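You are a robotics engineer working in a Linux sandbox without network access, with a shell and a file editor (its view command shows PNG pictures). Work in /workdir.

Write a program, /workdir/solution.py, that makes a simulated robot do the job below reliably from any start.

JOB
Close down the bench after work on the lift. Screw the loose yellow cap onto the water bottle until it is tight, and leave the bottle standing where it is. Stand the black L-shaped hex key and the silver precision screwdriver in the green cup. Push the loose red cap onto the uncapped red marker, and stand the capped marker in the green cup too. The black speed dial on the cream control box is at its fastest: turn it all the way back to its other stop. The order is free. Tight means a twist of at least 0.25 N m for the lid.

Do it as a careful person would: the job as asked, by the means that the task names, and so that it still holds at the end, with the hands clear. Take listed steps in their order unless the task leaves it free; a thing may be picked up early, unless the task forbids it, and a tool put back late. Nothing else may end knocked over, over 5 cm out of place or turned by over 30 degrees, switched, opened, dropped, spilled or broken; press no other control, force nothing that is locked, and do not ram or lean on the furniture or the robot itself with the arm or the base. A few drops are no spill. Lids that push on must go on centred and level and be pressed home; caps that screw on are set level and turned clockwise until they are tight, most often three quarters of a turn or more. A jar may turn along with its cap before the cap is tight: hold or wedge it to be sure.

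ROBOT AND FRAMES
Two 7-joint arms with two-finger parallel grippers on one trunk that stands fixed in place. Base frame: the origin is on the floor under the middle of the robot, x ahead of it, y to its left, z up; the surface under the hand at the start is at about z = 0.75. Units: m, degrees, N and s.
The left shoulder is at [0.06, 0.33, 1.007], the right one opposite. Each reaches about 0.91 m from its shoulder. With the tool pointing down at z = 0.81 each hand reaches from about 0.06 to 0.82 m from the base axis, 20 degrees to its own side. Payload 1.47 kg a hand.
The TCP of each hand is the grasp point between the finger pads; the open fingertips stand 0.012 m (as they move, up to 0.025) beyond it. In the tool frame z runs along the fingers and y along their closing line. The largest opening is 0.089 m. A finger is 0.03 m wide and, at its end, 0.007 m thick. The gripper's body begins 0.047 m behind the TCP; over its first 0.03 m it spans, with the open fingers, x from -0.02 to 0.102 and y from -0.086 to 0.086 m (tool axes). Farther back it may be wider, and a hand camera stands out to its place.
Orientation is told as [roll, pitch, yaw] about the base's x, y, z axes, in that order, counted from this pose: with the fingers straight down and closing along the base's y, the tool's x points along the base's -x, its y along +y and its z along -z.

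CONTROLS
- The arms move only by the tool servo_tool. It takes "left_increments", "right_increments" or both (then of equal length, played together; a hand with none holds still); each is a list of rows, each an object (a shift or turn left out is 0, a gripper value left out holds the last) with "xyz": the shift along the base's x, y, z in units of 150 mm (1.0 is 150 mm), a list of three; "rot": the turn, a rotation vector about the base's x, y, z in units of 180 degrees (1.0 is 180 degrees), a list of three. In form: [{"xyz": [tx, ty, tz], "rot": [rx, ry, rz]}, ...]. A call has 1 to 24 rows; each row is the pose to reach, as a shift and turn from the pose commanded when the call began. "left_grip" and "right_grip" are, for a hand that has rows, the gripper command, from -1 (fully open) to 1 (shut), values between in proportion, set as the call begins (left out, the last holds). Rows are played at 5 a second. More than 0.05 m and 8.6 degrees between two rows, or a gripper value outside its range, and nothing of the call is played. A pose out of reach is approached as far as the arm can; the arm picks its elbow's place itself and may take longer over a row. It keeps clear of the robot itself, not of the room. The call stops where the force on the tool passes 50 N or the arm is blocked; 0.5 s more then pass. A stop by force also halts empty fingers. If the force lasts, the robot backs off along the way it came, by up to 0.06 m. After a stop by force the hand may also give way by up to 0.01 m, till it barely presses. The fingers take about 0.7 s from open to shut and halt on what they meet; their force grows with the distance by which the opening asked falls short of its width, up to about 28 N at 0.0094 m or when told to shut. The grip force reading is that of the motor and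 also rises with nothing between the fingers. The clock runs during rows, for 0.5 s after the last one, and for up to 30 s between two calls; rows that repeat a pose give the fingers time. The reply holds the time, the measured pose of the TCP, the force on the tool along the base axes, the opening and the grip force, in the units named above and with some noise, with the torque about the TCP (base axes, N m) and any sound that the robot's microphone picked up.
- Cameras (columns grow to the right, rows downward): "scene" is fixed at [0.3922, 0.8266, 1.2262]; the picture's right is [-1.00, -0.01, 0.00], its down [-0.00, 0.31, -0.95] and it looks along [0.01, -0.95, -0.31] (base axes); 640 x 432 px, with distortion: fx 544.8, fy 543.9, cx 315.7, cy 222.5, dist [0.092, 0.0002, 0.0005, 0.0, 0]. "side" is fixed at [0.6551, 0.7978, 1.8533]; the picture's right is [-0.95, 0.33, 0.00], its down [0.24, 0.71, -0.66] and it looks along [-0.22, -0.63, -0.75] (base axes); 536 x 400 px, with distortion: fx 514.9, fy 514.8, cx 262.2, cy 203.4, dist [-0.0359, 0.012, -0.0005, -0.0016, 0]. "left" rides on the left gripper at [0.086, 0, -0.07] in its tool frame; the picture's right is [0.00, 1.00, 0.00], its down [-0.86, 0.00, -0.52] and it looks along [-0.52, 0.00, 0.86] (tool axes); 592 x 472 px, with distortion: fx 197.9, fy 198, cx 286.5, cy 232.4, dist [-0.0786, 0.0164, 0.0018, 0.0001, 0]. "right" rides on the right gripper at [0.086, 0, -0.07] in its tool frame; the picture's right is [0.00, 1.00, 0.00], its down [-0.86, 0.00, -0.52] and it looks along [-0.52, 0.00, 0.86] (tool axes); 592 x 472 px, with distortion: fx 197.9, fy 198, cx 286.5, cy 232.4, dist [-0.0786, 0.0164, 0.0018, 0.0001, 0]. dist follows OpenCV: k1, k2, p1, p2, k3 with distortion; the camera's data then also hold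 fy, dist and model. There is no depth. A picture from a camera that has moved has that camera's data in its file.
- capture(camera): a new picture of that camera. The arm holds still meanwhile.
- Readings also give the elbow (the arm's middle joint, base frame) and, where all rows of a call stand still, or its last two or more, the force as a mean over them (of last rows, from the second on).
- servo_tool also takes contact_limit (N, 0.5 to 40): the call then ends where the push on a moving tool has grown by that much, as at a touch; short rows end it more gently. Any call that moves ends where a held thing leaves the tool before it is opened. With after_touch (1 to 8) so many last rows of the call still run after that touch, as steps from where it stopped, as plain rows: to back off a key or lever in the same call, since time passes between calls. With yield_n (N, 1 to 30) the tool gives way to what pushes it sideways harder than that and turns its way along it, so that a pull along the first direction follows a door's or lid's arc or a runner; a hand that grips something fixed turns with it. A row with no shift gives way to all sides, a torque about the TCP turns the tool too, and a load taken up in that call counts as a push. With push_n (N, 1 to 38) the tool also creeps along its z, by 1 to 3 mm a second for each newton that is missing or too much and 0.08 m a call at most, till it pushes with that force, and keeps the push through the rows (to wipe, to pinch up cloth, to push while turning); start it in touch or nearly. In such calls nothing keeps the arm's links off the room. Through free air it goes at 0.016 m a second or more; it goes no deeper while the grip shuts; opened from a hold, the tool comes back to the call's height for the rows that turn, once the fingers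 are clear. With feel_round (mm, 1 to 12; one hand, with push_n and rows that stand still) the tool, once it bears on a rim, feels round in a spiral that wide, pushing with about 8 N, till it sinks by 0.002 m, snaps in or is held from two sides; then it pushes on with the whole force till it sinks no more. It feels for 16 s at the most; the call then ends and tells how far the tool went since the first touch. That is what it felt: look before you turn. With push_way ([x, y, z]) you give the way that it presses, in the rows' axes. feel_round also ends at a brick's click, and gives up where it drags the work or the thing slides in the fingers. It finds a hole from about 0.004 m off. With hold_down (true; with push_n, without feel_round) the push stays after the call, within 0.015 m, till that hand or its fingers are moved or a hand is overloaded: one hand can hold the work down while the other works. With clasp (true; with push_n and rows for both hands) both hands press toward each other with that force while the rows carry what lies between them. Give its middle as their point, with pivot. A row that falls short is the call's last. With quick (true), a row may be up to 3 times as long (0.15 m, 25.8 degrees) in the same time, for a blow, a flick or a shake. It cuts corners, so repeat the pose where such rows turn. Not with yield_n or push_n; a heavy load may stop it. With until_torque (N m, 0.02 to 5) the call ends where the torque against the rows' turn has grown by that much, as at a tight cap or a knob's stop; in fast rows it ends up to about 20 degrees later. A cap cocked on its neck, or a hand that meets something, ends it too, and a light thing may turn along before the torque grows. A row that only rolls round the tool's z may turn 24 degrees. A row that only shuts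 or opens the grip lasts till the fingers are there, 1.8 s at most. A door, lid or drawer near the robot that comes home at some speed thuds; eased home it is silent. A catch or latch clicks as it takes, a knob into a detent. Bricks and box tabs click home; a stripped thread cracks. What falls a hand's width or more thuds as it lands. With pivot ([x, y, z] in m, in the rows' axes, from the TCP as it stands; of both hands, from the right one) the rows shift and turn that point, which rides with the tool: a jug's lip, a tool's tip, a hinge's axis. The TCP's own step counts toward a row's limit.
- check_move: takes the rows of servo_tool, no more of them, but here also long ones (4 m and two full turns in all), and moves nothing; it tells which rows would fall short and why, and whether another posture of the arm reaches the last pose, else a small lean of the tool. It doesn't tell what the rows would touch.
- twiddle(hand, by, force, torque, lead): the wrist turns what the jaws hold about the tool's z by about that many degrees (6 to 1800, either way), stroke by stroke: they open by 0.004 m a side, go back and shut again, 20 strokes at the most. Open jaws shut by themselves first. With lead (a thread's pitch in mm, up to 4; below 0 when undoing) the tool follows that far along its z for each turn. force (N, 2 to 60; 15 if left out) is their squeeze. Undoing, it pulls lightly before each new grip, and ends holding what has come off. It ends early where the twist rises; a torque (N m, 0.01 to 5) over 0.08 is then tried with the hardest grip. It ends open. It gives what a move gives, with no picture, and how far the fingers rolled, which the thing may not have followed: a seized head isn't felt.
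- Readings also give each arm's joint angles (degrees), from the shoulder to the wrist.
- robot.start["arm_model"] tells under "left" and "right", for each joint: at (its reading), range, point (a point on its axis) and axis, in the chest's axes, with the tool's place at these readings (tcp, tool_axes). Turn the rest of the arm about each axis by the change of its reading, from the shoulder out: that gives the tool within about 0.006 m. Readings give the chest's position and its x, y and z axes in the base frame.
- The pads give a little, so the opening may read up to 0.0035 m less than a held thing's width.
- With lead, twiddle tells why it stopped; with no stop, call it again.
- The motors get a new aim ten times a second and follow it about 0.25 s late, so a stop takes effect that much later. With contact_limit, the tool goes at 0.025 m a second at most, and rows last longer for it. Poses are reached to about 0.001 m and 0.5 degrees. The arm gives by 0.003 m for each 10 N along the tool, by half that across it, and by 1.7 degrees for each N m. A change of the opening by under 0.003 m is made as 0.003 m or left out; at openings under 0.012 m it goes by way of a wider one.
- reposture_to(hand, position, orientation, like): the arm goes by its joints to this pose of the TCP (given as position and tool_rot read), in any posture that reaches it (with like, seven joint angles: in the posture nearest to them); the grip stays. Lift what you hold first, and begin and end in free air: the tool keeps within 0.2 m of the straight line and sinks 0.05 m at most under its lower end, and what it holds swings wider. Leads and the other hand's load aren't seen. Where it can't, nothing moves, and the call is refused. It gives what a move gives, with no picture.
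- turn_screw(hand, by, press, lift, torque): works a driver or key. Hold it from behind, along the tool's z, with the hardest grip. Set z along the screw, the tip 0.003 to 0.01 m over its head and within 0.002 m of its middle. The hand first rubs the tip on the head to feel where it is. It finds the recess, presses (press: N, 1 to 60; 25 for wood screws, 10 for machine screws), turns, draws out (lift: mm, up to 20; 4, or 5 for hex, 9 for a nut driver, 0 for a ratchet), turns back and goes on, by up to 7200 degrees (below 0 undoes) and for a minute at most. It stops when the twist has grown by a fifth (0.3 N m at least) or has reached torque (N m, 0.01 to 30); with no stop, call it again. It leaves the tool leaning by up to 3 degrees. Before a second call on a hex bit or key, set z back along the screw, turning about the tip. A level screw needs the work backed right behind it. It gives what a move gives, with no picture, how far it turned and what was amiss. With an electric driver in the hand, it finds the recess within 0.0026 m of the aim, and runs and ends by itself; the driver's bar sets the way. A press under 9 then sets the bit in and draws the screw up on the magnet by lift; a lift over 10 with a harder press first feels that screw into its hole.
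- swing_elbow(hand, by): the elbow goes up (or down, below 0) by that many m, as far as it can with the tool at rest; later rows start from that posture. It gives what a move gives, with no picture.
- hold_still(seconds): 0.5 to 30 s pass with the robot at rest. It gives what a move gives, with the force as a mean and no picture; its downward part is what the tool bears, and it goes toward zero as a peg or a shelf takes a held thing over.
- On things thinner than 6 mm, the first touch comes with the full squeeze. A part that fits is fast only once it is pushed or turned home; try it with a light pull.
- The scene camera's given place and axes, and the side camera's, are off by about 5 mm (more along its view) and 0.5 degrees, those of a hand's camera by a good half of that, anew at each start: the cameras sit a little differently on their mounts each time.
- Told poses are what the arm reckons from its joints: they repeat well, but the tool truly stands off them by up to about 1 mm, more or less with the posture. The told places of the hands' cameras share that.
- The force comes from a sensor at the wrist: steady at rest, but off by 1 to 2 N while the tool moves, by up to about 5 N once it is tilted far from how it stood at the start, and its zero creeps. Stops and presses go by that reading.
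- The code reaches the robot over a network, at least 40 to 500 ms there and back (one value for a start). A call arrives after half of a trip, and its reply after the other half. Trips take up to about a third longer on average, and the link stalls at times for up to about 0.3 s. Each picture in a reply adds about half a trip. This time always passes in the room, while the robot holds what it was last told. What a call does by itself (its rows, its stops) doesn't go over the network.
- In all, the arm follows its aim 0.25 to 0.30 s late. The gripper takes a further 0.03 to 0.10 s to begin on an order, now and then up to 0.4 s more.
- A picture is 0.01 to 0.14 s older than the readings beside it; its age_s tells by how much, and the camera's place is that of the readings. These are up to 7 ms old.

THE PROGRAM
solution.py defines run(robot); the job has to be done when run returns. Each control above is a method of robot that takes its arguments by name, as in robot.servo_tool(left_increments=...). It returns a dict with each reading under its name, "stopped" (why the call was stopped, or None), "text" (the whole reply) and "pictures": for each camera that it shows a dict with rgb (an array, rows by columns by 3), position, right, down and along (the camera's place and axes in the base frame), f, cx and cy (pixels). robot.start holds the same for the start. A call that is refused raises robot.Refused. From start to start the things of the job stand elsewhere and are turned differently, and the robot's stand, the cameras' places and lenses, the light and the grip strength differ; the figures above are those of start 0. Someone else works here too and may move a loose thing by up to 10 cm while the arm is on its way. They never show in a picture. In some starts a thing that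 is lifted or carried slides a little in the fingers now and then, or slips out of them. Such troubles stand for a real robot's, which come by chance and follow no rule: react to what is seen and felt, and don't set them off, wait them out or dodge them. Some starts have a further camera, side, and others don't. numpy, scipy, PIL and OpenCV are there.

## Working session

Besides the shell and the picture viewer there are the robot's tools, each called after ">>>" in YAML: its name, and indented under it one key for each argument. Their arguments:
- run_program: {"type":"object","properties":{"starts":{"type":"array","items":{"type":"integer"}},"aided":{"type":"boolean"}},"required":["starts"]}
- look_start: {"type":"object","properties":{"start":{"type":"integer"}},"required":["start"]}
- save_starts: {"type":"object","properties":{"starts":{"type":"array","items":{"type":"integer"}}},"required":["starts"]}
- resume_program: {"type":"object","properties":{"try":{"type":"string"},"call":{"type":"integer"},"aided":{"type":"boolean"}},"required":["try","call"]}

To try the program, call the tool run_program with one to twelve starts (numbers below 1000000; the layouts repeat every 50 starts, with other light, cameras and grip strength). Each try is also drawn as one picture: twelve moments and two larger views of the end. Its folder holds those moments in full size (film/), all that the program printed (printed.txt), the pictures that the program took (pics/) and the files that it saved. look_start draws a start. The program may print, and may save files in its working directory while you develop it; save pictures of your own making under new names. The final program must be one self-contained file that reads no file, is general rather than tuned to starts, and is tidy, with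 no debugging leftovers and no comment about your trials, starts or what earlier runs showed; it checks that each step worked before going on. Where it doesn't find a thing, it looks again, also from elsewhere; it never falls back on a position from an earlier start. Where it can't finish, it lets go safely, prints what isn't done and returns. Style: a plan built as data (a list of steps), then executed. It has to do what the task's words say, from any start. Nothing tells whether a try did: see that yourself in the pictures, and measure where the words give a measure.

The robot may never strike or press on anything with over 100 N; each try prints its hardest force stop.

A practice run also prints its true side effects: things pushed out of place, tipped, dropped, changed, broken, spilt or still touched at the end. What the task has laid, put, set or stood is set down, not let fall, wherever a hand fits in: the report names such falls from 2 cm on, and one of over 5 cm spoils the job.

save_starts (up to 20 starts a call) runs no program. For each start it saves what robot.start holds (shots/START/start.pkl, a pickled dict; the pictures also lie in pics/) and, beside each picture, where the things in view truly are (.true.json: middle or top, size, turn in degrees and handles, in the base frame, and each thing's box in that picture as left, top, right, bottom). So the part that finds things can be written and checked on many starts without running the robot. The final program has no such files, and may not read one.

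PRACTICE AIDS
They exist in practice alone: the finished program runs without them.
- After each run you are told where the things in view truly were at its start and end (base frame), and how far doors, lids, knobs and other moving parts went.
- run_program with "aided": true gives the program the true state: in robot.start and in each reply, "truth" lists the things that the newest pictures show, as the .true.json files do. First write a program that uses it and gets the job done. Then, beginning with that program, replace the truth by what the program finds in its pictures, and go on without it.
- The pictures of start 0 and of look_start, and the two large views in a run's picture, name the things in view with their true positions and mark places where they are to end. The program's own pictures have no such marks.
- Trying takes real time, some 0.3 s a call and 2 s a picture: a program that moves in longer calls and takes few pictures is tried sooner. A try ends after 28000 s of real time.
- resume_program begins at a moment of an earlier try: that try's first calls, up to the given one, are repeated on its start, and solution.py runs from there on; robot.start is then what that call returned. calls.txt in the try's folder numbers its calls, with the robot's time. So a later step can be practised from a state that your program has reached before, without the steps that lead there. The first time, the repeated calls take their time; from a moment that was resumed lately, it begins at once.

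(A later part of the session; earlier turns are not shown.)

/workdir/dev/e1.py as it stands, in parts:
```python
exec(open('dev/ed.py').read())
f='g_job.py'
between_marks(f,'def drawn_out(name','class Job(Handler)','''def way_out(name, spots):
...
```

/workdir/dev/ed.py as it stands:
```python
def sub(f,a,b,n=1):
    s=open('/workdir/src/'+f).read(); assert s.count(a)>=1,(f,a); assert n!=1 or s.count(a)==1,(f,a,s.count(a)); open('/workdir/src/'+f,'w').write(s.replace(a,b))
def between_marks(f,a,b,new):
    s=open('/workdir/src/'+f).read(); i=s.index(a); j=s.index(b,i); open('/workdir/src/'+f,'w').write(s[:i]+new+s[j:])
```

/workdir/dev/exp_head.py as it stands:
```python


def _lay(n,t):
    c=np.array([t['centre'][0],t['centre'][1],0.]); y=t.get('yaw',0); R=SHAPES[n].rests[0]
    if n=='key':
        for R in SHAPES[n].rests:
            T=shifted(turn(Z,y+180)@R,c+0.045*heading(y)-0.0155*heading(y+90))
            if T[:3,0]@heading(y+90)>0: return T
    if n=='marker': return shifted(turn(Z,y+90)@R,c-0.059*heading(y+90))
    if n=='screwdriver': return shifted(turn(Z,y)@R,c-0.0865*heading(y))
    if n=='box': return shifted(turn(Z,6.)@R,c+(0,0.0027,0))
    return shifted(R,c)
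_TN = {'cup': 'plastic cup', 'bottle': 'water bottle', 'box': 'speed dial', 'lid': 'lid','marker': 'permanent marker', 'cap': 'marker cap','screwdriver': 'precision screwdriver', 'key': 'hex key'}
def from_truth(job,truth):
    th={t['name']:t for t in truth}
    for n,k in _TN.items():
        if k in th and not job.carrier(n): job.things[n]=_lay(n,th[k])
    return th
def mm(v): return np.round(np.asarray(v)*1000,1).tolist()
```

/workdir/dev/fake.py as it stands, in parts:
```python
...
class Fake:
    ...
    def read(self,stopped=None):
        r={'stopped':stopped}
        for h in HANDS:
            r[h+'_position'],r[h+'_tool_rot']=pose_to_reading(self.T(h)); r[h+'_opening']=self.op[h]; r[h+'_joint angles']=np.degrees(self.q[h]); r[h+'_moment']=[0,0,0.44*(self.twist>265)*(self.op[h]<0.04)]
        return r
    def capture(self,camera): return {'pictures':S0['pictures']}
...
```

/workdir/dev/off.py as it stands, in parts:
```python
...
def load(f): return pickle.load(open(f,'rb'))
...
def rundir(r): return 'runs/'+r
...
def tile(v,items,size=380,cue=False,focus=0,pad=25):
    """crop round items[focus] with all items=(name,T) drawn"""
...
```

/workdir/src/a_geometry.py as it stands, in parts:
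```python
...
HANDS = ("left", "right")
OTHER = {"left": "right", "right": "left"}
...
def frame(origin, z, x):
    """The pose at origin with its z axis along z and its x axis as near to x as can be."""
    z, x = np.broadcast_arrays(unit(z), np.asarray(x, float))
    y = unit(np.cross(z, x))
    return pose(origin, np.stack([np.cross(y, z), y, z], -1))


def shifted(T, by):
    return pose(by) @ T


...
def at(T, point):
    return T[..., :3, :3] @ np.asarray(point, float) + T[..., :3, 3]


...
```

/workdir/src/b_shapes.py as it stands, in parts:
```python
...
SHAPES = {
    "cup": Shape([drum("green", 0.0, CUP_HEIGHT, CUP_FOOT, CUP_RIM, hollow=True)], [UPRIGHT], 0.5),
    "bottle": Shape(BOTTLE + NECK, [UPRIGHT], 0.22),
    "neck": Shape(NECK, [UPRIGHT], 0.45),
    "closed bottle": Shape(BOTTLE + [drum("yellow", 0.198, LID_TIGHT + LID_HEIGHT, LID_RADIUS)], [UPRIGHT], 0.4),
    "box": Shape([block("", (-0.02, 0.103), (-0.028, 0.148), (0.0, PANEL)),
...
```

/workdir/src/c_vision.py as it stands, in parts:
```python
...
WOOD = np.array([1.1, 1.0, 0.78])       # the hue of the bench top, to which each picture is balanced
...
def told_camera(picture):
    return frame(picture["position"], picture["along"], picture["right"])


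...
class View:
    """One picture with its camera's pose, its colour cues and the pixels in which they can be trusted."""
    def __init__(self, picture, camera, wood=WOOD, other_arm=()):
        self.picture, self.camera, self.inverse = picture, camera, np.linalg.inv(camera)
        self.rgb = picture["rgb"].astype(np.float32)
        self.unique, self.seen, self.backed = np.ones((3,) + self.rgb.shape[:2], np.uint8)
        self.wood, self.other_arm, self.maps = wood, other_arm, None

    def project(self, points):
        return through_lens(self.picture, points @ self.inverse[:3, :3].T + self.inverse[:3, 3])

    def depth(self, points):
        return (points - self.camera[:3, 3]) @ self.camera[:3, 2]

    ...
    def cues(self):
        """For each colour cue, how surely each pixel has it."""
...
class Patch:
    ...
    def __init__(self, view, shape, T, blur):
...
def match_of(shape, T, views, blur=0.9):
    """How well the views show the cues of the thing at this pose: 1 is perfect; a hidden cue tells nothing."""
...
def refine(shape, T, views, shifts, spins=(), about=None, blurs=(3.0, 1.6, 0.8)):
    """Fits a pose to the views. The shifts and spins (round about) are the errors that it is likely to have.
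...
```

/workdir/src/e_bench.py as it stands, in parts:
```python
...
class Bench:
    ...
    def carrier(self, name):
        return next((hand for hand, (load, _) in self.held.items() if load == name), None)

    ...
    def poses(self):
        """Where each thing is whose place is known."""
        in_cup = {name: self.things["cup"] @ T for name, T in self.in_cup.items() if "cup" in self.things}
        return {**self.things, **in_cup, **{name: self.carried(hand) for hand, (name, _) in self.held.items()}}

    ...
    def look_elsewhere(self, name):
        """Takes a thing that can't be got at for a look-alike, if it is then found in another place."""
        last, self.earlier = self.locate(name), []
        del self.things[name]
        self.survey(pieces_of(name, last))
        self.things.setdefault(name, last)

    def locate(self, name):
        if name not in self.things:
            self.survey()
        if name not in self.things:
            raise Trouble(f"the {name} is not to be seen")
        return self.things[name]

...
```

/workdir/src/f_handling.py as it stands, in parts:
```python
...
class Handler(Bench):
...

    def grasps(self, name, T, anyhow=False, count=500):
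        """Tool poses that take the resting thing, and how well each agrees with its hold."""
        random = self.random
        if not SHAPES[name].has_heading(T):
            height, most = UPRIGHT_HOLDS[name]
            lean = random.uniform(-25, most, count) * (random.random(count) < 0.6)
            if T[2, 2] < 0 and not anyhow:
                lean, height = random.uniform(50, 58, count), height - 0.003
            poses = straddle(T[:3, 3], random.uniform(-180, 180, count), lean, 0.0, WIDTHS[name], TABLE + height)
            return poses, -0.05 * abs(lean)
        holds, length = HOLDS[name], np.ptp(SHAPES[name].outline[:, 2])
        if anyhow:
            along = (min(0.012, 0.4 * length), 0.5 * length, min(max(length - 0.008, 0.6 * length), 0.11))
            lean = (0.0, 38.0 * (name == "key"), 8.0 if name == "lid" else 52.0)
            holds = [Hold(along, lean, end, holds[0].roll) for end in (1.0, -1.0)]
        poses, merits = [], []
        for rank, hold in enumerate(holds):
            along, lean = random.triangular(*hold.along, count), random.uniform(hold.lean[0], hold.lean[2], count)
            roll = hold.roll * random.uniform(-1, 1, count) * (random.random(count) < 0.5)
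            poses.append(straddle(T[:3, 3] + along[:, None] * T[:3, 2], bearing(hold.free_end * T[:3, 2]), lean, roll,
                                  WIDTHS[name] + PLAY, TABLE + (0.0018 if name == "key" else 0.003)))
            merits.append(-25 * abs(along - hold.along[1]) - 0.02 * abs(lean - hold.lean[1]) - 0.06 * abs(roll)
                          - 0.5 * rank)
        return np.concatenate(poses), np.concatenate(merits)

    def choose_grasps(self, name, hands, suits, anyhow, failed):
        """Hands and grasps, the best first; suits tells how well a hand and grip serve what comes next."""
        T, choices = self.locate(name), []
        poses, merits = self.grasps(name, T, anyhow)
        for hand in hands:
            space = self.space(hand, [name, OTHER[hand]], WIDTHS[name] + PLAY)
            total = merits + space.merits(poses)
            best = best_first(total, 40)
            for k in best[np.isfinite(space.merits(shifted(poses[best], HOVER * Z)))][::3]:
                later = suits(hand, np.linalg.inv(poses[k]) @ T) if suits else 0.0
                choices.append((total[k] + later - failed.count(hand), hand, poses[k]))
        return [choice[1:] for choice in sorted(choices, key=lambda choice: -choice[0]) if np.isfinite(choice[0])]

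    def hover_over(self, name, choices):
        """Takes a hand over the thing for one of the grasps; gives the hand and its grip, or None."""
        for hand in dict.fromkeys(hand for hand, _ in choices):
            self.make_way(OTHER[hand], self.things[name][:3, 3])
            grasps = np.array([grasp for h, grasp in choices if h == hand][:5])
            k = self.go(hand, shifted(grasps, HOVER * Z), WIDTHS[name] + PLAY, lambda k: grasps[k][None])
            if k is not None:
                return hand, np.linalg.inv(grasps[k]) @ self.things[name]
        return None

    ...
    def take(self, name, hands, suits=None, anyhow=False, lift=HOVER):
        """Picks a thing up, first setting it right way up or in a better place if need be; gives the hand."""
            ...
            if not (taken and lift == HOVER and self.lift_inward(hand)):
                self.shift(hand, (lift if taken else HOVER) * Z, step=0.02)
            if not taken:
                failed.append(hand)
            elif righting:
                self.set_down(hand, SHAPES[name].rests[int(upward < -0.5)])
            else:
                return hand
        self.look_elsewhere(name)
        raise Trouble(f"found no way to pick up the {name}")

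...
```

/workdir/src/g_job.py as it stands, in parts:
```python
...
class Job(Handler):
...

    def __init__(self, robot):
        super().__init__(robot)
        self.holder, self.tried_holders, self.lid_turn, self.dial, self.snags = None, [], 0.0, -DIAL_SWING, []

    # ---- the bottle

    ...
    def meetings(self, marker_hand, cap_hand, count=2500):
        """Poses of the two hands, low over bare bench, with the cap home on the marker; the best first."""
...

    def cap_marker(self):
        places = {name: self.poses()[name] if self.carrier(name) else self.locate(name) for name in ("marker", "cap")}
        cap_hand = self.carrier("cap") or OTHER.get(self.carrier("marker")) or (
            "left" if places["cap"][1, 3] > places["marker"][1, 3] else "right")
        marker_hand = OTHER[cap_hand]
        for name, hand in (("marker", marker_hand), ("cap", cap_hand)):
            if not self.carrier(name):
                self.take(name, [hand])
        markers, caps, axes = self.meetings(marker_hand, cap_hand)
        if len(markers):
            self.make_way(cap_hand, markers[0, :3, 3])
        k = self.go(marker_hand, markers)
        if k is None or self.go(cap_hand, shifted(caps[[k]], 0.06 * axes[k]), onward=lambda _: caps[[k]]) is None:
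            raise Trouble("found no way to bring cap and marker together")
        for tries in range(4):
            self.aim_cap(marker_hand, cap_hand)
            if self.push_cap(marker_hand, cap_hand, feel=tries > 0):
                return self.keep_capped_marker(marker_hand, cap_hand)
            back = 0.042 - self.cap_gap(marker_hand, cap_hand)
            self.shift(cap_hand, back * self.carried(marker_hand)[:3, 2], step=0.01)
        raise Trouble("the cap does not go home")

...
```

```bash
cd /workdir; python - <<'E'
exec(open('dev/ed.py').read())
sub('f_handling.py',"lean = random.uniform(-25, most, count) * (random.random(count) < 0.6)","lean = random.uniform(-25, 52 if anyhow else most, count) * (random.random(count) < 0.6)")
sub('f_handling.py',"def choose_grasps(self, name, hands, suits, anyhow, failed):","def choose_grasps(self, name, hands, suits=None, anyhow=False, failed=()):")
sub('f_handling.py','''    def hover_over(self, name, choices):''','''    def ease(self, name, hand):
        """How readily the hand gets at the thing: 1 if it has a choice of grasps, less if few or if it gave up."""
        if self.carrier(name):
            return 10.0 if self.carrier(name) == hand else -10.0
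        return min(len(self.choose_grasps(name, [hand])), 5) / 5 - self.given_up.count((name, hand))

    def hover_over(self, name, choices):''')
sub('f_handling.py','''        self.look_elsewhere(name)
        raise Trouble''','''        self.given_up += [(name, hand) for hand in hands]
        self.look_elsewhere(name)
        raise Trouble''')
sub('f_handling.py','''    def grasps(self, name, T, anyhow=False, count=500):''','''    def __init__(self, robot):
        super().__init__(robot)
        self.given_up = []

    def grasps(self, name, T, anyhow=False, count=500):''')
between_marks('g_job.py','    def cap_marker(self):','        markers, caps, axes = self.meetings(','''    def take_marker_and_cap(self):
        """Gives the hands that hold them. One that is hard to get at is taken first, while the other hand can help."""
        places = {name: self.poses()[name] if self.carrier(name) else self.locate(name) for name in ("marker", "cap")}
        nearer = "left" if places["cap"][1, 3] > places["marker"][1, 3] else "right"
        ease = {(name, hand): self.ease(name, hand) for name in places for hand in HANDS}
        cap_hand = max(HANDS, key=lambda hand: ease["cap", hand] + ease["marker", OTHER[hand]] + 0.3 * (hand == nearer))
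        for name, hand in sorted((("marker", OTHER[cap_hand]), ("cap", cap_hand)), key=ease.get):
            if not self.carrier(name):
                self.take(name, [hand])
        return OTHER[cap_hand], cap_hand

    def cap_marker(self):
        marker_hand, cap_hand = self.take_marker_and_cap()
''')
E
ls runs/039_start31/pics | head -5; ls runs/039_start31/pics | wc -l; head -c 600 runs/039_start31/pics/$(ls runs/039_start31/pics | grep json | sed -n 8p); echo; sed -n 1,12p runs/039_start31/calls.txt | cut -c1-200; grep -n "^def \|^class " src/c_vision.py
```

```text
000_left.json
000_left.png
000_right.json
000_right.png
000_scene.json
242
{"position": [0.6355, -0.1763, 1.1202], "right": [-0.1749, -0.9846, -0.0021], "down": [-0.8437, 0.1488, 0.5158], "along": [-0.5076, 0.092, -0.8567], "f": 197.9, "cx": 286.5, "cy": 232.4, "fy": 198.0, "dist": [-0.0786, 0.0164, 0.0018, 0.0001, 0], "model": "radial", "age_s": 0.019}
1 0.3 s check_move
2 6.1 s servo_tool
3 10.7 s servo_tool
4 11.0 s capture
5 11.6 s check_move
6 17.4 s servo_tool
7 21.9 s servo_tool
8 22.2 s capture
9 22.7 s check_move
10 26.6 s servo_tool
11 27.0 s capture
12 27.5 s check_move
12:def ramp(value, zero, one):
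16:def disc(size):
20:def through_lens(picture, points):
33:def told_camera(picture):
37:def sample(image, pixels):
41:def paint(canvas, pixels, value):
46:def area_of(pixels):
58:def find_mount(pictures, mount, opening):
88:def gripper_outlines(opening):
101:class View:
196:def level_grid(region, height, step):
201:def inset(outline, points):
207:def pieces_of(name, T):
213:class Patch:
274:def patches_of(shape, T, views, blur):
278:def best_views(shape, T, views, count=3):
285:def match_of(shape, T, views, blur=0.9):
294:def is_there(shape, T, views, least):
300:def refine(shape, T, views, shifts, spins=(), about=None, blurs=(3.0, 1.6, 0.8)):
359:def guesses(shape, rest, views, region, top, count):
392:def settle_on_bench(shape, T, views, known=False):
402:def end_for_end(shape, T):
406:def search(name, views, top, earlier, region=BENCH, last=None):
429:def hollowness(view, T, height, radius):
436:def seen_aside(view, T, stretch, radius, aside):
446:def cup_evidence(view, cup):
467:def explained(shape, poses, view, evidence):
484:def find_bench_top(views):
496:def find_clutter(views):
508:def fence_of(top):
516:def dial_angle(box, view):
```

>>> save_starts:
  starts: [30,31,32,33,34,35,36,37,38,39]

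```text
shots/30: start.pkl, pics/000_scene.true.json, pics/000_right.true.json, pics/000_left.true.json, pics/000_side.true.json
shots/31: start.pkl, pics/000_scene.true.json, pics/000_right.true.json, pics/000_left.true.json, pics/000_side.true.json
shots/32: start.pkl, pics/000_scene.true.json, pics/000_right.true.json, pics/000_left.true.json, pics/000_side.true.json
shots/33: start.pkl, pics/000_scene.true.json, pics/000_right.true.json, pics/000_left.true.json, pics/000_side.true.json
shots/34: start.pkl, pics/000_scene.true.json, pics/000_right.true.json, pics/000_left.true.json, pics/000_side.true.json
shots/35: start.pkl, pics/000_scene.true.json, pics/000_right.true.json, pics/000_left.true.json, pics/000_side.true.json
shots/36: start.pkl, pics/000_scene.true.json, pics/000_right.true.json, pics/000_left.true.json, pics/000_side.true.json
shots/37: start.pkl, pics/000_scene.true.json, pics/000_right.true.json, pics/000_left.true.json, pics/000_side.true.json
shots/38: start.pkl, pics/000_scene.true.json, pics/000_right.true.json, pics/000_left.true.json, pics/000_side.true.json
shots/39: start.pkl, pics/000_scene.true.json, pics/000_right.true.json, pics/000_left.true.json, pics/000_side.true.json
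```

```bash
cd /workdir; sed -n 101,130p src/c_vision.py; cat > dev/cuptrack.py <<'E'
exec(open('dev/off.py').read())
from PIL import Image
r=sys.argv[1]; c=np.array(eval(sys.argv[2])+(0,)); T0=shifted(SHAPES['cup'].rests[0],c); sh=SHAPES['cup']
for f in sorted(glob.glob(rundir(r)+'/pics/*.json')):
    if 'left' not in f and 'right' not in f or 'true' in f: continue
    p=json.load(open(f)); p['rgb']=np.array(Image.open(f[:-5]+'.png').convert('RGB'))
    v=View(p,told_camera(p),WOOD,[]); v.cues()
    d=np.linalg.norm(v.camera[:3,3]-at(T0,(0,0,.05)))
    px=v.project(at(T0,(0,0,.05))[None])[0]
    if d>0.42 or v.depth(at(T0,(0,0,.05))[None])[0]<0.03 or not(30<px[0]<560 and 30<px[1]<330): continue
    T=refine(sh,T0,[v],(0.005*X,0.005*Y)); m=match_of(sh,T,[v])
    if m>0.6: print(f.split('/')[-1][:-5],mm((T-T0)[:2,3]),'%.2f d %.2f'%(m,d))
E
python dev/cuptrack.py 039_start31 "(0.4,0.182)" | tr '\n' ';'; echo; python dev/cuptrack.py 039_start33 "(0.57,0.1)" | tr '\n' ';'
```

```text
class View:
    """One picture with its camera's pose, its colour cues and the pixels in which they can be trusted."""

    def __init__(self, picture, camera, wood=WOOD, other_arm=()):
        self.picture, self.camera, self.inverse = picture, camera, np.linalg.inv(camera)
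        self.rgb = picture["rgb"].astype(np.float32)
        self.unique, self.seen, self.backed = np.ones((3,) + self.rgb.shape[:2], np.uint8)
        self.wood, self.other_arm, self.maps = wood, other_arm, None

    def project(self, points):
        return through_lens(self.picture, points @ self.inverse[:3, :3].T + self.inverse[:3, 3])

    def depth(self, points):
        return (points - self.camera[:3, 3]) @ self.camera[:3, 2]

    def cover(self, pieces):
        mask = np.zeros_like(self.seen)
        for piece in pieces:
            if self.depth(piece).max() > 0.01:
                paint(mask, self.project(piece), 1)
        return mask

    def hiding(self, alike=(), before=(), behind=()):
        """A copy of this view that allows for pieces like the thing sought, before it or behind it.

        A colour counts even where it may be hidden, but its absence does not; what is behind spoils only grey cues.
        """
        view = copy.copy(self)
        alike, before, behind = (1 - cv2.dilate(self.cover(pieces), np.ones((5, 5), np.uint8))
                                 for pieces in (alike, before, behind))
005_left [-1.1, -3.9] 0.98 d 0.38;015_left [-5.6, 0.9] 0.96 d 0.40;054_right [0.5, -2.2] 0.89 d 0.35;057_right [0.0, -1.2] 0.87 d 0.34;062_right [-0.2, 0.5] 0.86 d 0.33;068_right [0.2, -2.1] 0.89 d 0.35;109_left [0.2, 2.4] 0.98 d 0.35;124_left [-2.4, 1.9] 0.94 d 0.21;129_right [0.8, -0.0] 0.80 d 0.35;135_left [-1.8, 2.7] 0.95 d 0.13;144_left [-2.1, -1.4] 0.94 d 0.23;169_left [-1.2, 5.7] 0.91 d 0.41;175_right [0.2, -1.1] 0.92 d 0.10;185_right [1.8, 2.1] 0.90 d 0.23;188_right [-10.6, 6.1] 0.64 d 0.18;270_left [-24.5, 5.5] 0.68 d 0.38;273_left [-12.1, 5.2] 0.65 d 0.40;276_left [-19.9, 8.5] 0.70 d 0.33;394_left [-26.1, 4.0] 0.85 d 0.38;397_left [-11.9, 3.8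] 0.69 d 0.40;401_left [-17.8, 5.8] 0.73 d 0.33;410_left [-21.6, 8.6] 0.72 d 0.36;533_left [-19.9, 7.6] 0.67 d 0.36;541_left [-14.9, 5.6] 0.64 d 0.35;557_left [-13.6, 7.4] 0.60 d 0.37;567_left [-17.2, 5.6] 0.66 d 0.36;583_left [-12.7, 4.4] 0.61 d 0.35;593_left [-14.4, 3.7] 0.62 d 0.36;605_left [-18.8, 4.2] 0.81 d 0.36;609_right [-13.6, 2.1] 0.64 d 0.42;
014_left [1.1, 2.8] 0.97 d 0.33;038_left [0.9, 1.8] 0.74 d 0.33;041_left [2.1, 1.1] 0.78 d 0.25;049_right [7.2, 1.2] 0.76 d 0.33;052_right [7.4, 0.8] 0.73 d 0.31;059_right [5.0, 2.5] 0.72 d 0.31;064_right [12.8, -1.8] 0.73 d 0.33;108_left [4.1, -1.2] 0.97 d 0.29;112_left [4.5, -0.3] 0.99 d 0.27;123_left [3.0, -3.5] 0.88 d 0.22;127_right [4.8, 0.5] 0.83 d 0.37;132_left [3.3, -5.8] 0.82 d 0.13;140_left [2.7, -2.4] 0.95 d 0.23;161_right [0.9, -0.1] 0.78 d 0.39;166_left [-1.3, 5.2] 0.98 d 0.12;175_left [1.3, -3.0] 0.91 d 0.23;215_right [4.3, 2.1] 0.84 d 0.33;218_right [6.5, -0.1] 0.70 d 0.33;234_left [-3.7, 2.9] 0.65 d 0.36;246_left [-4.0, 1.5] 0.76 d 0.35;249_right [1.3, -0.3] 0.78 d 0.41;255_left [-1.8, 3.9] 0.72 d 0.36;263_left [-3.6, 3.9] 0.72 d 0.35;266_right [1.6, -1.2] 0.75 d 0.41;272_left [-3.2, 3.9] 0.70 d 0.35;281_left [2.8, -0.3] 0.85 d 0.35;285_right [4.6, -2.2] 0.76 d 0.41;291_left [-3.0, 3.6] 0.71 d 0.35;294_right [1.2, -0.4] 0.82 d 0.41;301_left [-1.4, -3.2] 0.83 d 0.35;307_right [2.3, 3.5] 0.81 d 0.40;323_left [7.4, 2.5] 0.67 d 0.23;
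```

```bash
cd /workdir; sed -n 160,200p runs/039_start31/calls.txt | tr '\n' ';'; python - <<'E'
import cv2,glob,numpy as np
def sheet(r,ns,out):
    ims=[]
    for n in ns:
        f=glob.glob(f'runs/{r}/pics/{n:03d}_*.png')[0]; im=cv2.imread(f); cv2.putText(im,f.split('/')[-1],(10,30),0,1,(0,255,255),2); ims.append(im)
    while len(ims)%3: ims.append(ims[0]*0)
    cv2.imwrite(out,np.vstack([np.hstack(ims[k:k+3]) for k in range(0,len(ims),3)]))
import os
print(sorted(set(f[:-4] for f in os.listdir('runs/039_start31/pics') if f.endswith('png') and 140<int(f[:3])<225)))
print(sorted(set(f[:-4] for f in os.listdir('runs/039_start33/pics') if f.endswith('png') and 280<int(f[:3]))))
ns=sorted(set(int(f[:3]) for f in os.listdir('runs/039_start31/pics') if f.endswith('png') and 165<int(f[:3])<225))[:9]
sheet('039_start31',ns,'dev/m.png')
E
```

```text
160 368.7 s servo_tool;161 370.0 s servo_tool;162 370.6 s check_move;163 373.0 s servo_tool;164 374.1 s check_move;165 377.0 s servo_tool;166 378.3 s check_move;167 380.5 s servo_tool;168 384.4 s reposture_to;169 384.8 s check_move;170 387.5 s servo_tool;171 387.9 s capture;172 389.5 s servo_tool;173 391.1 s servo_tool;174 392.9 s servo_tool;175 394.2 s check_move;176 396.5 s servo_tool;177 396.8 s capture;178 398.4 s servo_tool;179 400.0 s servo_tool;180 401.9 s servo_tool;181 403.1 s check_move;182 405.4 s servo_tool;183 405.8 s capture;184 407.4 s servo_tool;185 409.1 s servo_tool;186 411.0 s servo_tool;187 412.2 s check_move;188 414.5 s servo_tool;189 414.9 s capture;190 416.4 s servo_tool;191 419.2 s servo_tool;192 421.1 s servo_tool;193 422.4 s check_move;194 424.5 s servo_tool;195 424.8 s capture;196 426.4 s servo_tool;197 429.1 s servo_tool;198 431.0 s servo_tool;199 432.0 s check_move;200 434.1 s servo_tool;['144_left',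 '150_right', '153_right', '163_right', '169_left', '175_right', '185_right', '188_right', '191_right', '205_left', '212_left', '218_left']
['281_left', '285_right', '291_left', '294_right', '301_left', '307_right', '313_left', '323_left']
```

View /workdir/dev/m.png

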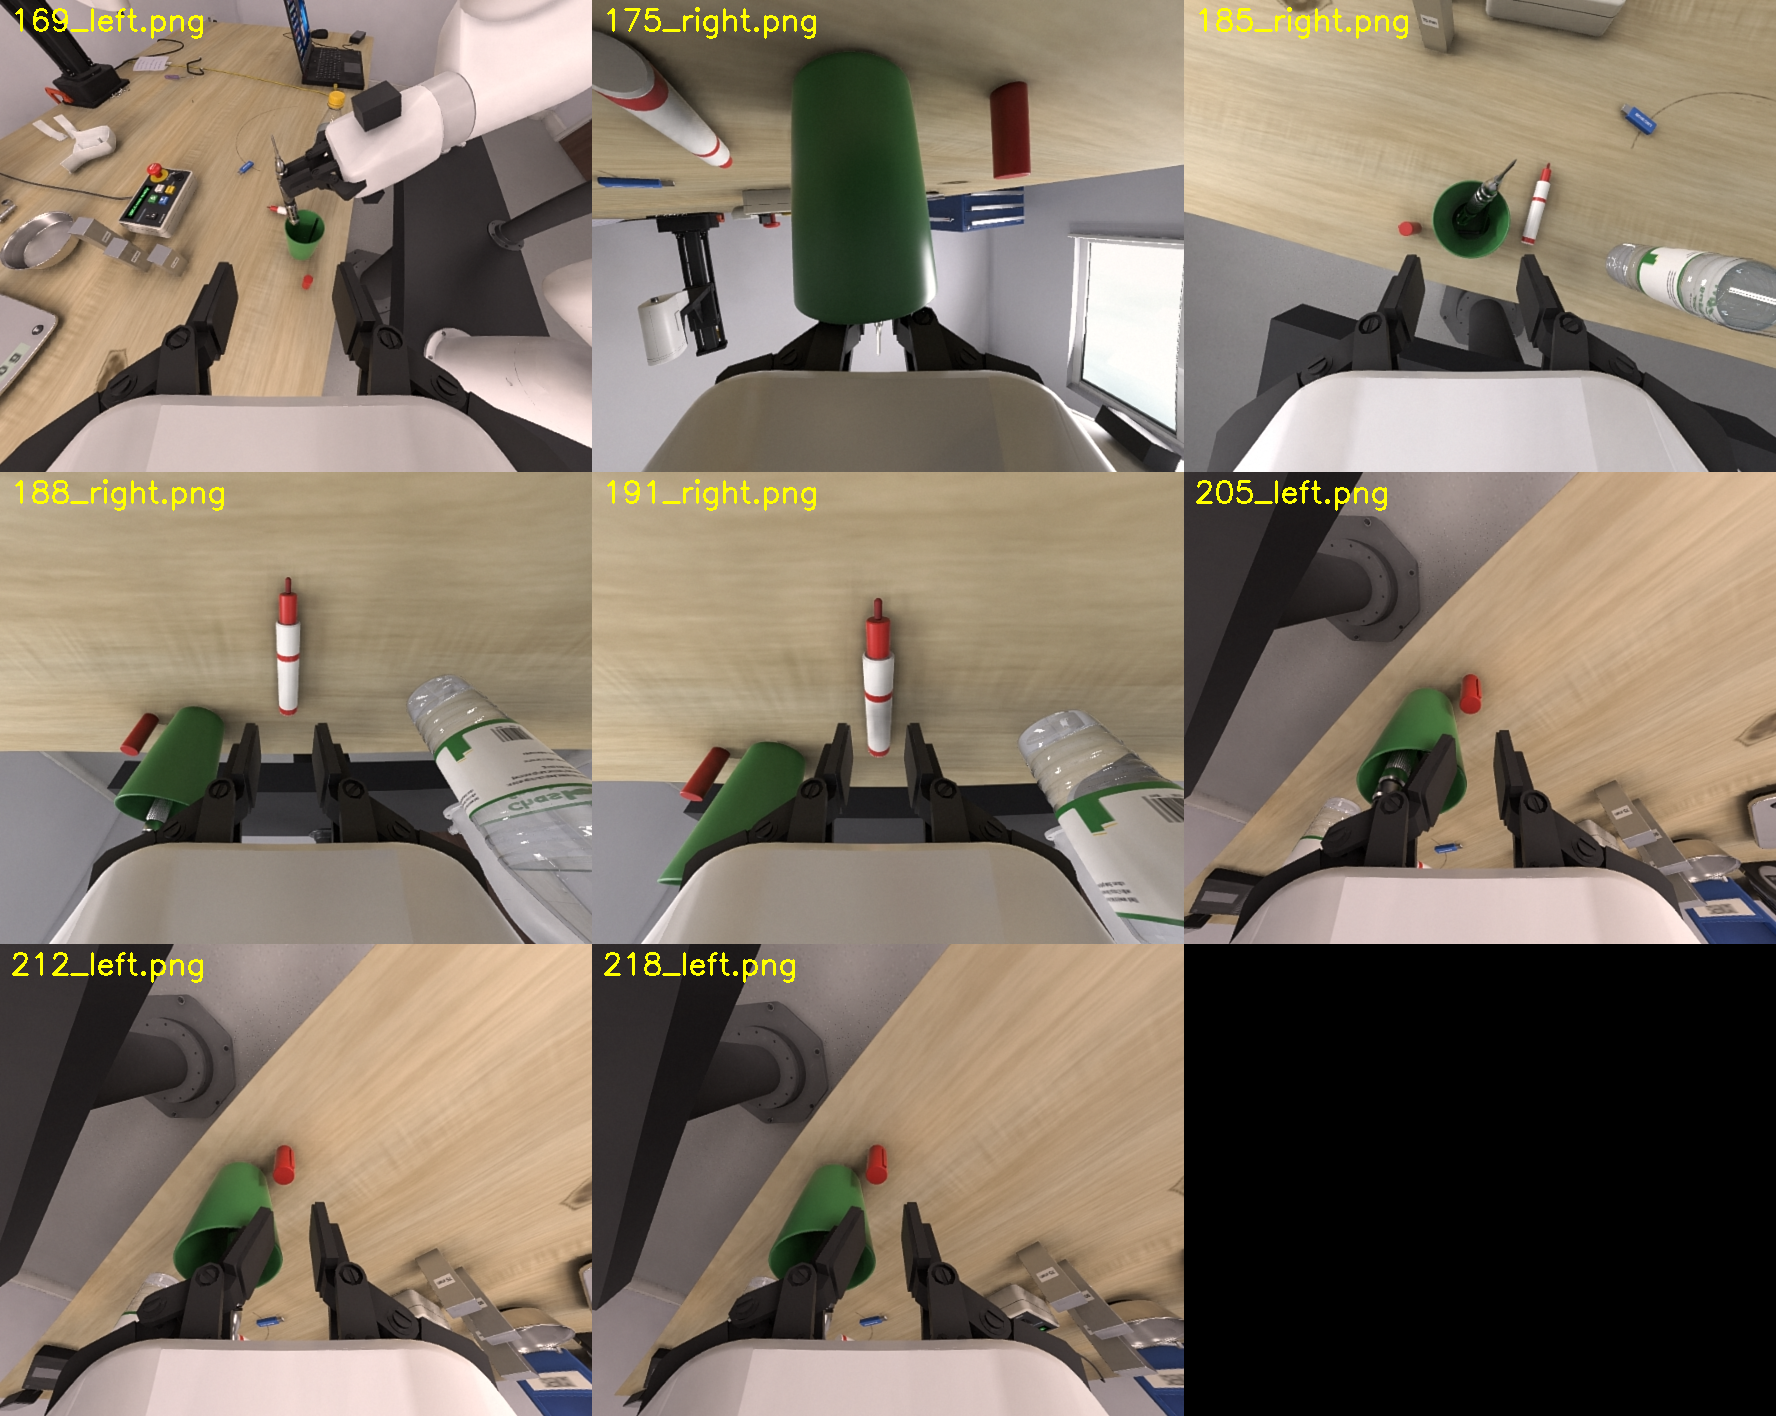

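```bash
cd /workdir; cat > dev/cupshow.py <<'E'
exec(open('dev/off.py').read())
from PIL import Image
r=sys.argv[1]; c=np.array(eval(sys.argv[2])+(0,)); T0=shifted(SHAPES['cup'].rests[0],c); sh=SHAPES['cup']; ims=[]
for f in sorted(glob.glob(rundir(r)+'/pics/*.json')):
    n=int(f.split('/')[-1][:3])
    if 'left' not in f and 'right' not in f or 'true' in f or not int(sys.argv[3])<=n<=int(sys.argv[4]): continue
    p=json.load(open(f)); p['rgb']=np.array(Image.open(f[:-5]+'.png').convert('RGB'))
    v=View(p,told_camera(p),WOOD,[]); v.cues()
    px=v.project(at(T0,(0,0,.05))[None])[0]
    if v.depth(at(T0,(0,0,.05))[None])[0]<0.03 or not(0<px[0]<590 and 0<px[1]<400): continue
    im=tile(v,[('cup',T0)],pad=50); cv2.putText(im,f.split('/')[-1][:-5],(5,20),0,.7,(0,255,255),2); ims.append(im)
    tcp=v.camera@np.linalg.inv(frame((0.086,0,-0.07),(-0.52,0,0.86),(0,1,0))); print(n,mm(tcp[:3,3]),tcp[:3,2].round(2),tcp[:3,0].round(2))
sheet(ims[:12])
E
python dev/cupshow.py 039_start31 "(0.4,0.182)" 185 272
```

```text
185 [358.1, 173.3, 931.2] [ 0.46  0.12 -0.88] [0.85 0.22 0.48]
188 [431.7, 100.3, 850.2] [-0.18  0.   -0.98] [ 0.98 -0.01 -0.18]
191 [434.2, 99.0, 804.5] [-0.19  0.   -0.98] [ 0.98 -0.01 -0.19]
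205 [369.6, 259.7, 869.8] [ 0.01 -0.01 -1.  ] [-0.75  0.66 -0.01]
212 [372.5, 260.0, 869.8] [ 0. -0. -1.] [-0.72  0.69 -0.  ]
218 [371.9, 259.8, 870.1] [ 0.   -0.01 -1.  ] [-0.68  0.73 -0.01]
225 [370.3, 260.5, 869.0] [-0. -0. -1.] [-0.72  0.69 -0.  ]
231 [370.5, 260.8, 867.9] [ 0.01 -0.   -1.  ] [-0.67  0.74 -0.01]
238 [369.9, 259.9, 867.4] [ 0.01 -0.   -1.  ] [-0.73  0.68 -0.01]
244 [370.3, 260.5, 868.7] [ 0.  0. -1.] [-0.73  0.68 -0.  ]
250 [370.9, 261.1, 867.9] [-0.   -0.01 -1.  ] [-0.72  0.7  -0.01]
257 [370.9, 260.5, 867.8] [-0. -0. -1.] [-0.73  0.68  0.  ]
263 [370.3, 260.5, 867.8] [-0. -0. -1.] [-0.72  0.69 -0.  ]
270 [419.2, 301.3, 1049.5] [ 0.    0.01 -1.  ] [0.17 0.99 0.01]
```

View /workdir/dev/m.png

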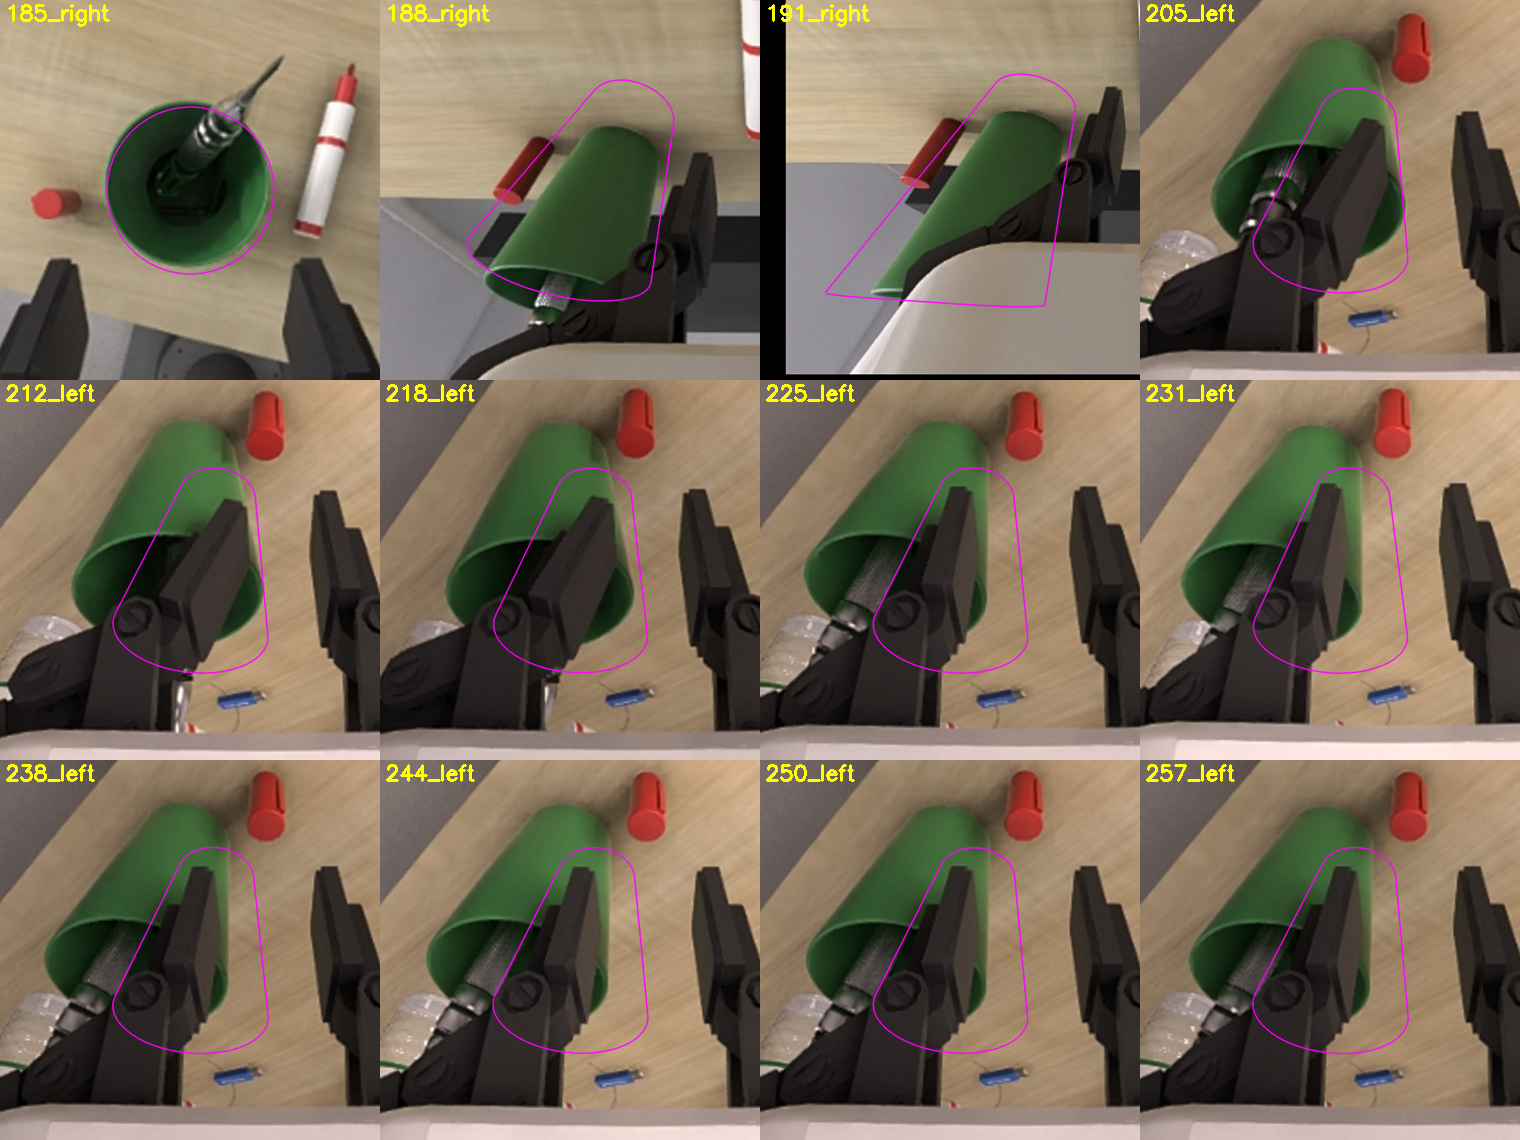

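```bash
cd /workdir; sed -n 130,160p runs/039_start31/calls.txt | tr '\n' ';'; echo; grep -c capture runs/039_start31/calls.txt; grep capture runs/039_start31/calls.txt | awk '{print $1}' | sed -n 1,45p | tr '\n' ' '; echo; ls runs/039_start31/pics | grep png | grep -v "^000" | sed -n 1,45p | tr '\n' ' '
```

```text
130 302.5 s servo_tool;131 307.8 s servo_tool;132 308.1 s capture;133 309.9 s check_move;134 311.9 s servo_tool;135 316.5 s reposture_to;136 316.8 s check_move;137 318.7 s servo_tool;138 319.1 s capture;139 320.4 s check_move;140 321.8 s servo_tool;141 327.1 s servo_tool;142 330.8 s servo_tool;143 331.1 s capture;144 332.6 s servo_tool;145 335.2 s servo_tool;146 335.6 s check_move;147 341.3 s servo_tool;148 342.4 s servo_tool;149 343.5 s check_move;150 349.2 s servo_tool;151 352.3 s servo_tool;152 352.7 s capture;153 354.6 s check_move;154 358.4 s servo_tool;155 358.9 s capture;156 360.5 s servo_tool;157 363.6 s servo_tool;158 364.0 s capture;159 365.7 s servo_tool;160 368.7 s servo_tool;
117
4 8 11 14 19 22 32 34 40 41 43 44 47 48 51 52 74 82 86 89 99 103 108 116 121 124 132 138 143 152 155 158 171 177 183 189 195 201 207 213 219 225 231 234 237 
005_left.png 011_right.png 015_left.png 019_right.png 026_right.png 030_right.png 043_left.png 046_left.png 054_right.png 055_left.png 057_right.png 058_left.png 062_right.png 063_left.png 067_left.png 068_right.png 095_left.png 104_left.png 109_left.png 113_left.png 124_left.png 129_right.png 135_left.png 144_left.png 150_right.png 153_right.png 163_right.png 169_left.png 175_right.png 185_right.png 188_right.png 191_right.png 205_left.png 212_left.png 218_left.png 225_left.png 231_left.png 238_left.png 244_left.png 250_left.png 257_left.png 263_left.png 270_left.png 273_left.png 276_left.png 
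```

```bash
cd /workdir; cat > solution.py <<'E'
def run(robot):
    print(robot.start.get('text','')[:900])
    r=robot.capture(camera='scene')
    for t in r.get('truth',[]):
        if t['name'] in('plastic cup','precision screwdriver','hex key'): print({k:v for k,v in t.items() if k!='box'})
E
```

```text
(no output)
```

>>> resume_program:
  try: "039_start31"
  call: 153
  aided: true

```text
start 31: the program ran to its end; ended at 355 s after 1 calls; force stops 0; side effects: none; picture: runs/042_start31/film.png
truly, at the start (base frame, m): water bottle middle [0.399, -0.055, 0.856], turned -23.0 degrees; hex key middle [0.55, 0.415, 0.752], turned -101.0 degrees; plastic cup middle [0.4, 0.182, 0.8], turned -156.0 degrees; permanent marker middle [0.449, 0.1, 0.759], turned -90.0 degrees; precision screwdriver middle [0.395, -0.21, 0.759], turned 86.0 degrees; speed dial middle [0.742, 0.097, 0.804], turned to 70.0 degrees (shut 0.0, open 70.0); marker cap middle [0.37, 0.261, 0.773], turned -90.0 degrees; usb stick middle [0.614, -0.017, 0.754], turned -20.0 degrees
truly, at the end (base frame, m): water bottle middle [0.399, -0.055, 0.856], turned -23.0 degrees; hex key middle [0.404, 0.185, 0.797], turned -171.0 degrees; plastic cup middle [0.4, 0.185, 0.8], turned -155.0 degrees; permanent marker middle [0.449, 0.1, 0.759], turned -90.0 degrees; precision screwdriver middle [0.421, 0.182, 0.836], turned -35.0 degrees; speed dial middle [0.742, 0.098, 0.804], turned to -0.0 degrees (shut 0.0, open 70.0); marker cap middle [0.37, 0.261, 0.773], turned -90.0 degrees; lid middle [0.399, -0.055, 0.96], turned -4.0 degrees; short test block middle [0.65, 0.3, 0.787], turned -93.0 degrees; usb stick middle [0.614, -0.017, 0.754], turned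 -20.0 degrees; down button middle [0.737, 0.173, 0.798], slid to -0.0 (shut 0.0, open 0.003); probe button middle [0.74, 0.14, 0.798], slid to -0.0 (shut 0.0, open 0.003); power switch middle [0.742, 0.219, 0.798], turned to 20.0 degrees (shut 0.0, open 20.0); middle test block middle [0.73, 0.315, 0.795], turned -88.0 degrees; up button middle [0.766, 0.176, 0.798], slid to -0.0 (shut 0.0, open 0.003); cycle button middle [0.769, 0.143, 0.798], slid to -0.0 (shut 0.0, open 0.003)
truly, parts that move: speed dial turns from 0 (shut) to 70 (open) degrees: 70 at the start, -0 to 70 on the way, -0 at the end; power switch turns from 0 (shut) to 20 (open) degrees: 20 at the start, 20 to 20 on the way, 20 at the end; down button slides from 0 (shut) to 3 (open) mm: -0 at the start, -0 to -0 on the way, -0 at the end; probe button slides from 0 (shut) to 3 (open) mm: -0 at the start, -0 to -0 on the way, -0 at the end; up button slides from 0 (shut) to 3 (open) mm: -0 at the start, -0 to -0 on the way, -0 at the end; ctrl key slides from 0 (shut) to 2 (open) mm: -0 at the start, -0 to -0 on the way, -0 at the end; backtick key slides from 0 (shut) to 2 (open) mm: -0 at the start, -0 to -0 on the way, -0 at the end; tab key slides from 0 (shut) to 2 (open) mm: -0 at the start, -0 to -0 on the way, -0 at the end
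every row is in reach
{'name': 'hex key', 'centre': [0.404, 0.185, 0.797], 'size': [0.095, 0.036, 0.005], 'yaw': -171.0, 'tilt': 116, 'foot_top_z': [0.753, 0.841], 'handles': [[0.411, 0.17, 0.805]]}
{'name': 'plastic cup', 'centre': [0.4, 0.185, 0.8], 'size': [0.074, 0.072, 0.1], 'yaw': -155.0, 'tilt': 0, 'foot_top_z': [0.75, 0.85]}
{'name': 'precision screwdriver', 'centre': [0.421, 0.182, 0.836], 'size': [0.166, 0.018, 0.018], 'yaw': -35.0, 'tilt': 82, 'foot_top_z': [0.753, 0.918]}
```

>>> resume_program:
  try: "039_start31"
  call: 154
  aided: true

```text
start 31: the program ran to its end; ended at 359 s after 1 calls; force stops 0; side effects: none; picture: runs/043_start31/film.png
truly, at the start (base frame, m): water bottle middle [0.399, -0.055, 0.856], turned -23.0 degrees; hex key middle [0.55, 0.415, 0.752], turned -101.0 degrees; plastic cup middle [0.4, 0.182, 0.8], turned -156.0 degrees; permanent marker middle [0.449, 0.1, 0.759], turned -90.0 degrees; precision screwdriver middle [0.395, -0.21, 0.759], turned 86.0 degrees; speed dial middle [0.742, 0.097, 0.804], turned to 70.0 degrees (shut 0.0, open 70.0); marker cap middle [0.37, 0.261, 0.773], turned -90.0 degrees; usb stick middle [0.614, -0.017, 0.754], turned -20.0 degrees
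truly, at the end (base frame, m): water bottle middle [0.399, -0.055, 0.856], turned -23.0 degrees; plastic cup middle [0.361, 0.203, 0.8], turned -147.0 degrees; permanent marker middle [0.449, 0.1, 0.759], turned -90.0 degrees; precision screwdriver middle [0.349, 0.215, 0.837], turned -131.0 degrees; speed dial middle [0.742, 0.098, 0.804], turned to -0.0 degrees (shut 0.0, open 70.0); marker cap middle [0.37, 0.261, 0.773], turned -90.0 degrees; lid middle [0.399, -0.055, 0.96], turned -4.0 degrees; usb stick middle [0.614, -0.017, 0.754], turned -20.0 degrees; short test block middle [0.65, 0.3, 0.787], turned -93.0 degrees; probe button middle [0.74, 0.14, 0.798], slid to -0.0 (shut 0.0, open 0.003); down button middle [0.737, 0.173, 0.798], slid to -0.0 (shut 0.0, open 0.003); power switch middle [0.742, 0.219, 0.798], turned to 20.0 degrees (shut 0.0, open 20.0); cycle button middle [0.769, 0.143, 0.798], slid to -0.0 (shut 0.0, open 0.003); up button middle [0.766, 0.176, 0.798], slid to -0.0 (shut 0.0, open 0.003); jog box middle [0.778, 0.161, 0.773], turned -84.0 degrees; emergency stop middle [0.801, 0.104, 0.815], slid to 0.0 (shut 0.0, open 0.007)
truly, parts that move: speed dial turns from 0 (shut) to 70 (open) degrees: 70 at the start, -0 to 70 on the way, -0 at the end; down button slides from 0 (shut) to 3 (open) mm: -0 at the start, -0 to -0 on the way, -0 at the end; probe button slides from 0 (shut) to 3 (open) mm: -0 at the start, -0 to -0 on the way, -0 at the end; power switch turns from 0 (shut) to 20 (open) degrees: 20 at the start, 20 to 20 on the way, 20 at the end; up button slides from 0 (shut) to 3 (open) mm: -0 at the start, -0 to -0 on the way, -0 at the end; cycle button slides from 0 (shut) to 3 (open) mm: -0 at the start, -0 to -0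 on the way, -0 at the end; emergency stop slides from 0 (shut) to 7 (open) mm: 0 at the start, 0 to 0 on the way, 0 at the end
t: 358.4
left_position: [0.3001, 0.5202, 1.0797]
left_tool_rot: [-0.1, 0.0, -109.9]
left_ft_force: [0.0, 0.1, -0.4]
left_moment: [-0.03, 0.0, 0.0]
left_opening: 0.0598
left_grip_force: 0.0
left_joint angles: [-83.7, -41.2, 30.4, 127.7, 19.3, 89.4, 10.0]
left_elbow: [0.069, 0.1692, 1.257]
right_position: [0.4313, 0.1009, 0.8497]
right_tool_rot: [-0.3, -10.8, 179.4]
right_ft_force: [-0.4, -0.4, -0.2]
right_moment: [0.07, -0.08, 0.01]
right_opening: 0.0338
right_grip_force: 0.0
right_joint angles: [8.4, 42.1, 49.4, 92.2, -24.1, 66.6, 63.2]
right_elbow: [0.2738, -0.2578, 1.2009]
right joints allow a turn about the tool's z of: [130.0, -260.0]
chest position: [-0.0, -0.0001, 1.0069]
chest axes: [[1.0, 0.0, 0.0], [0.0, 1.0, 0.0], [0.0, 0.0, 1.0]]
{'name': 'hex key', 'centre': [0.364, 0.202, 0.796], 'size': [0.095, 0.036, 0.005], 'yaw': -157.0, 'tilt': 117, 'foot_top_z': [0.753, 0.84], 'handles': [[0.374, 0.189, 0.805]]}
{'name': 'plastic cup', 'centre': [0.361, 0.203, 0.8], 'size': [0.074, 0.072, 0.1], 'yaw': -147.0, 'tilt': 0, 'foot_top_z': [0.75, 0.85]}
{'name': 'precision screwdriver', 'centre': [0.347, 0.215, 0.837], 'size': [0.166, 0.018, 0.018], 'yaw': 158.0, 'tilt': 91, 'foot_top_z': [0.754, 0.921]}
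```

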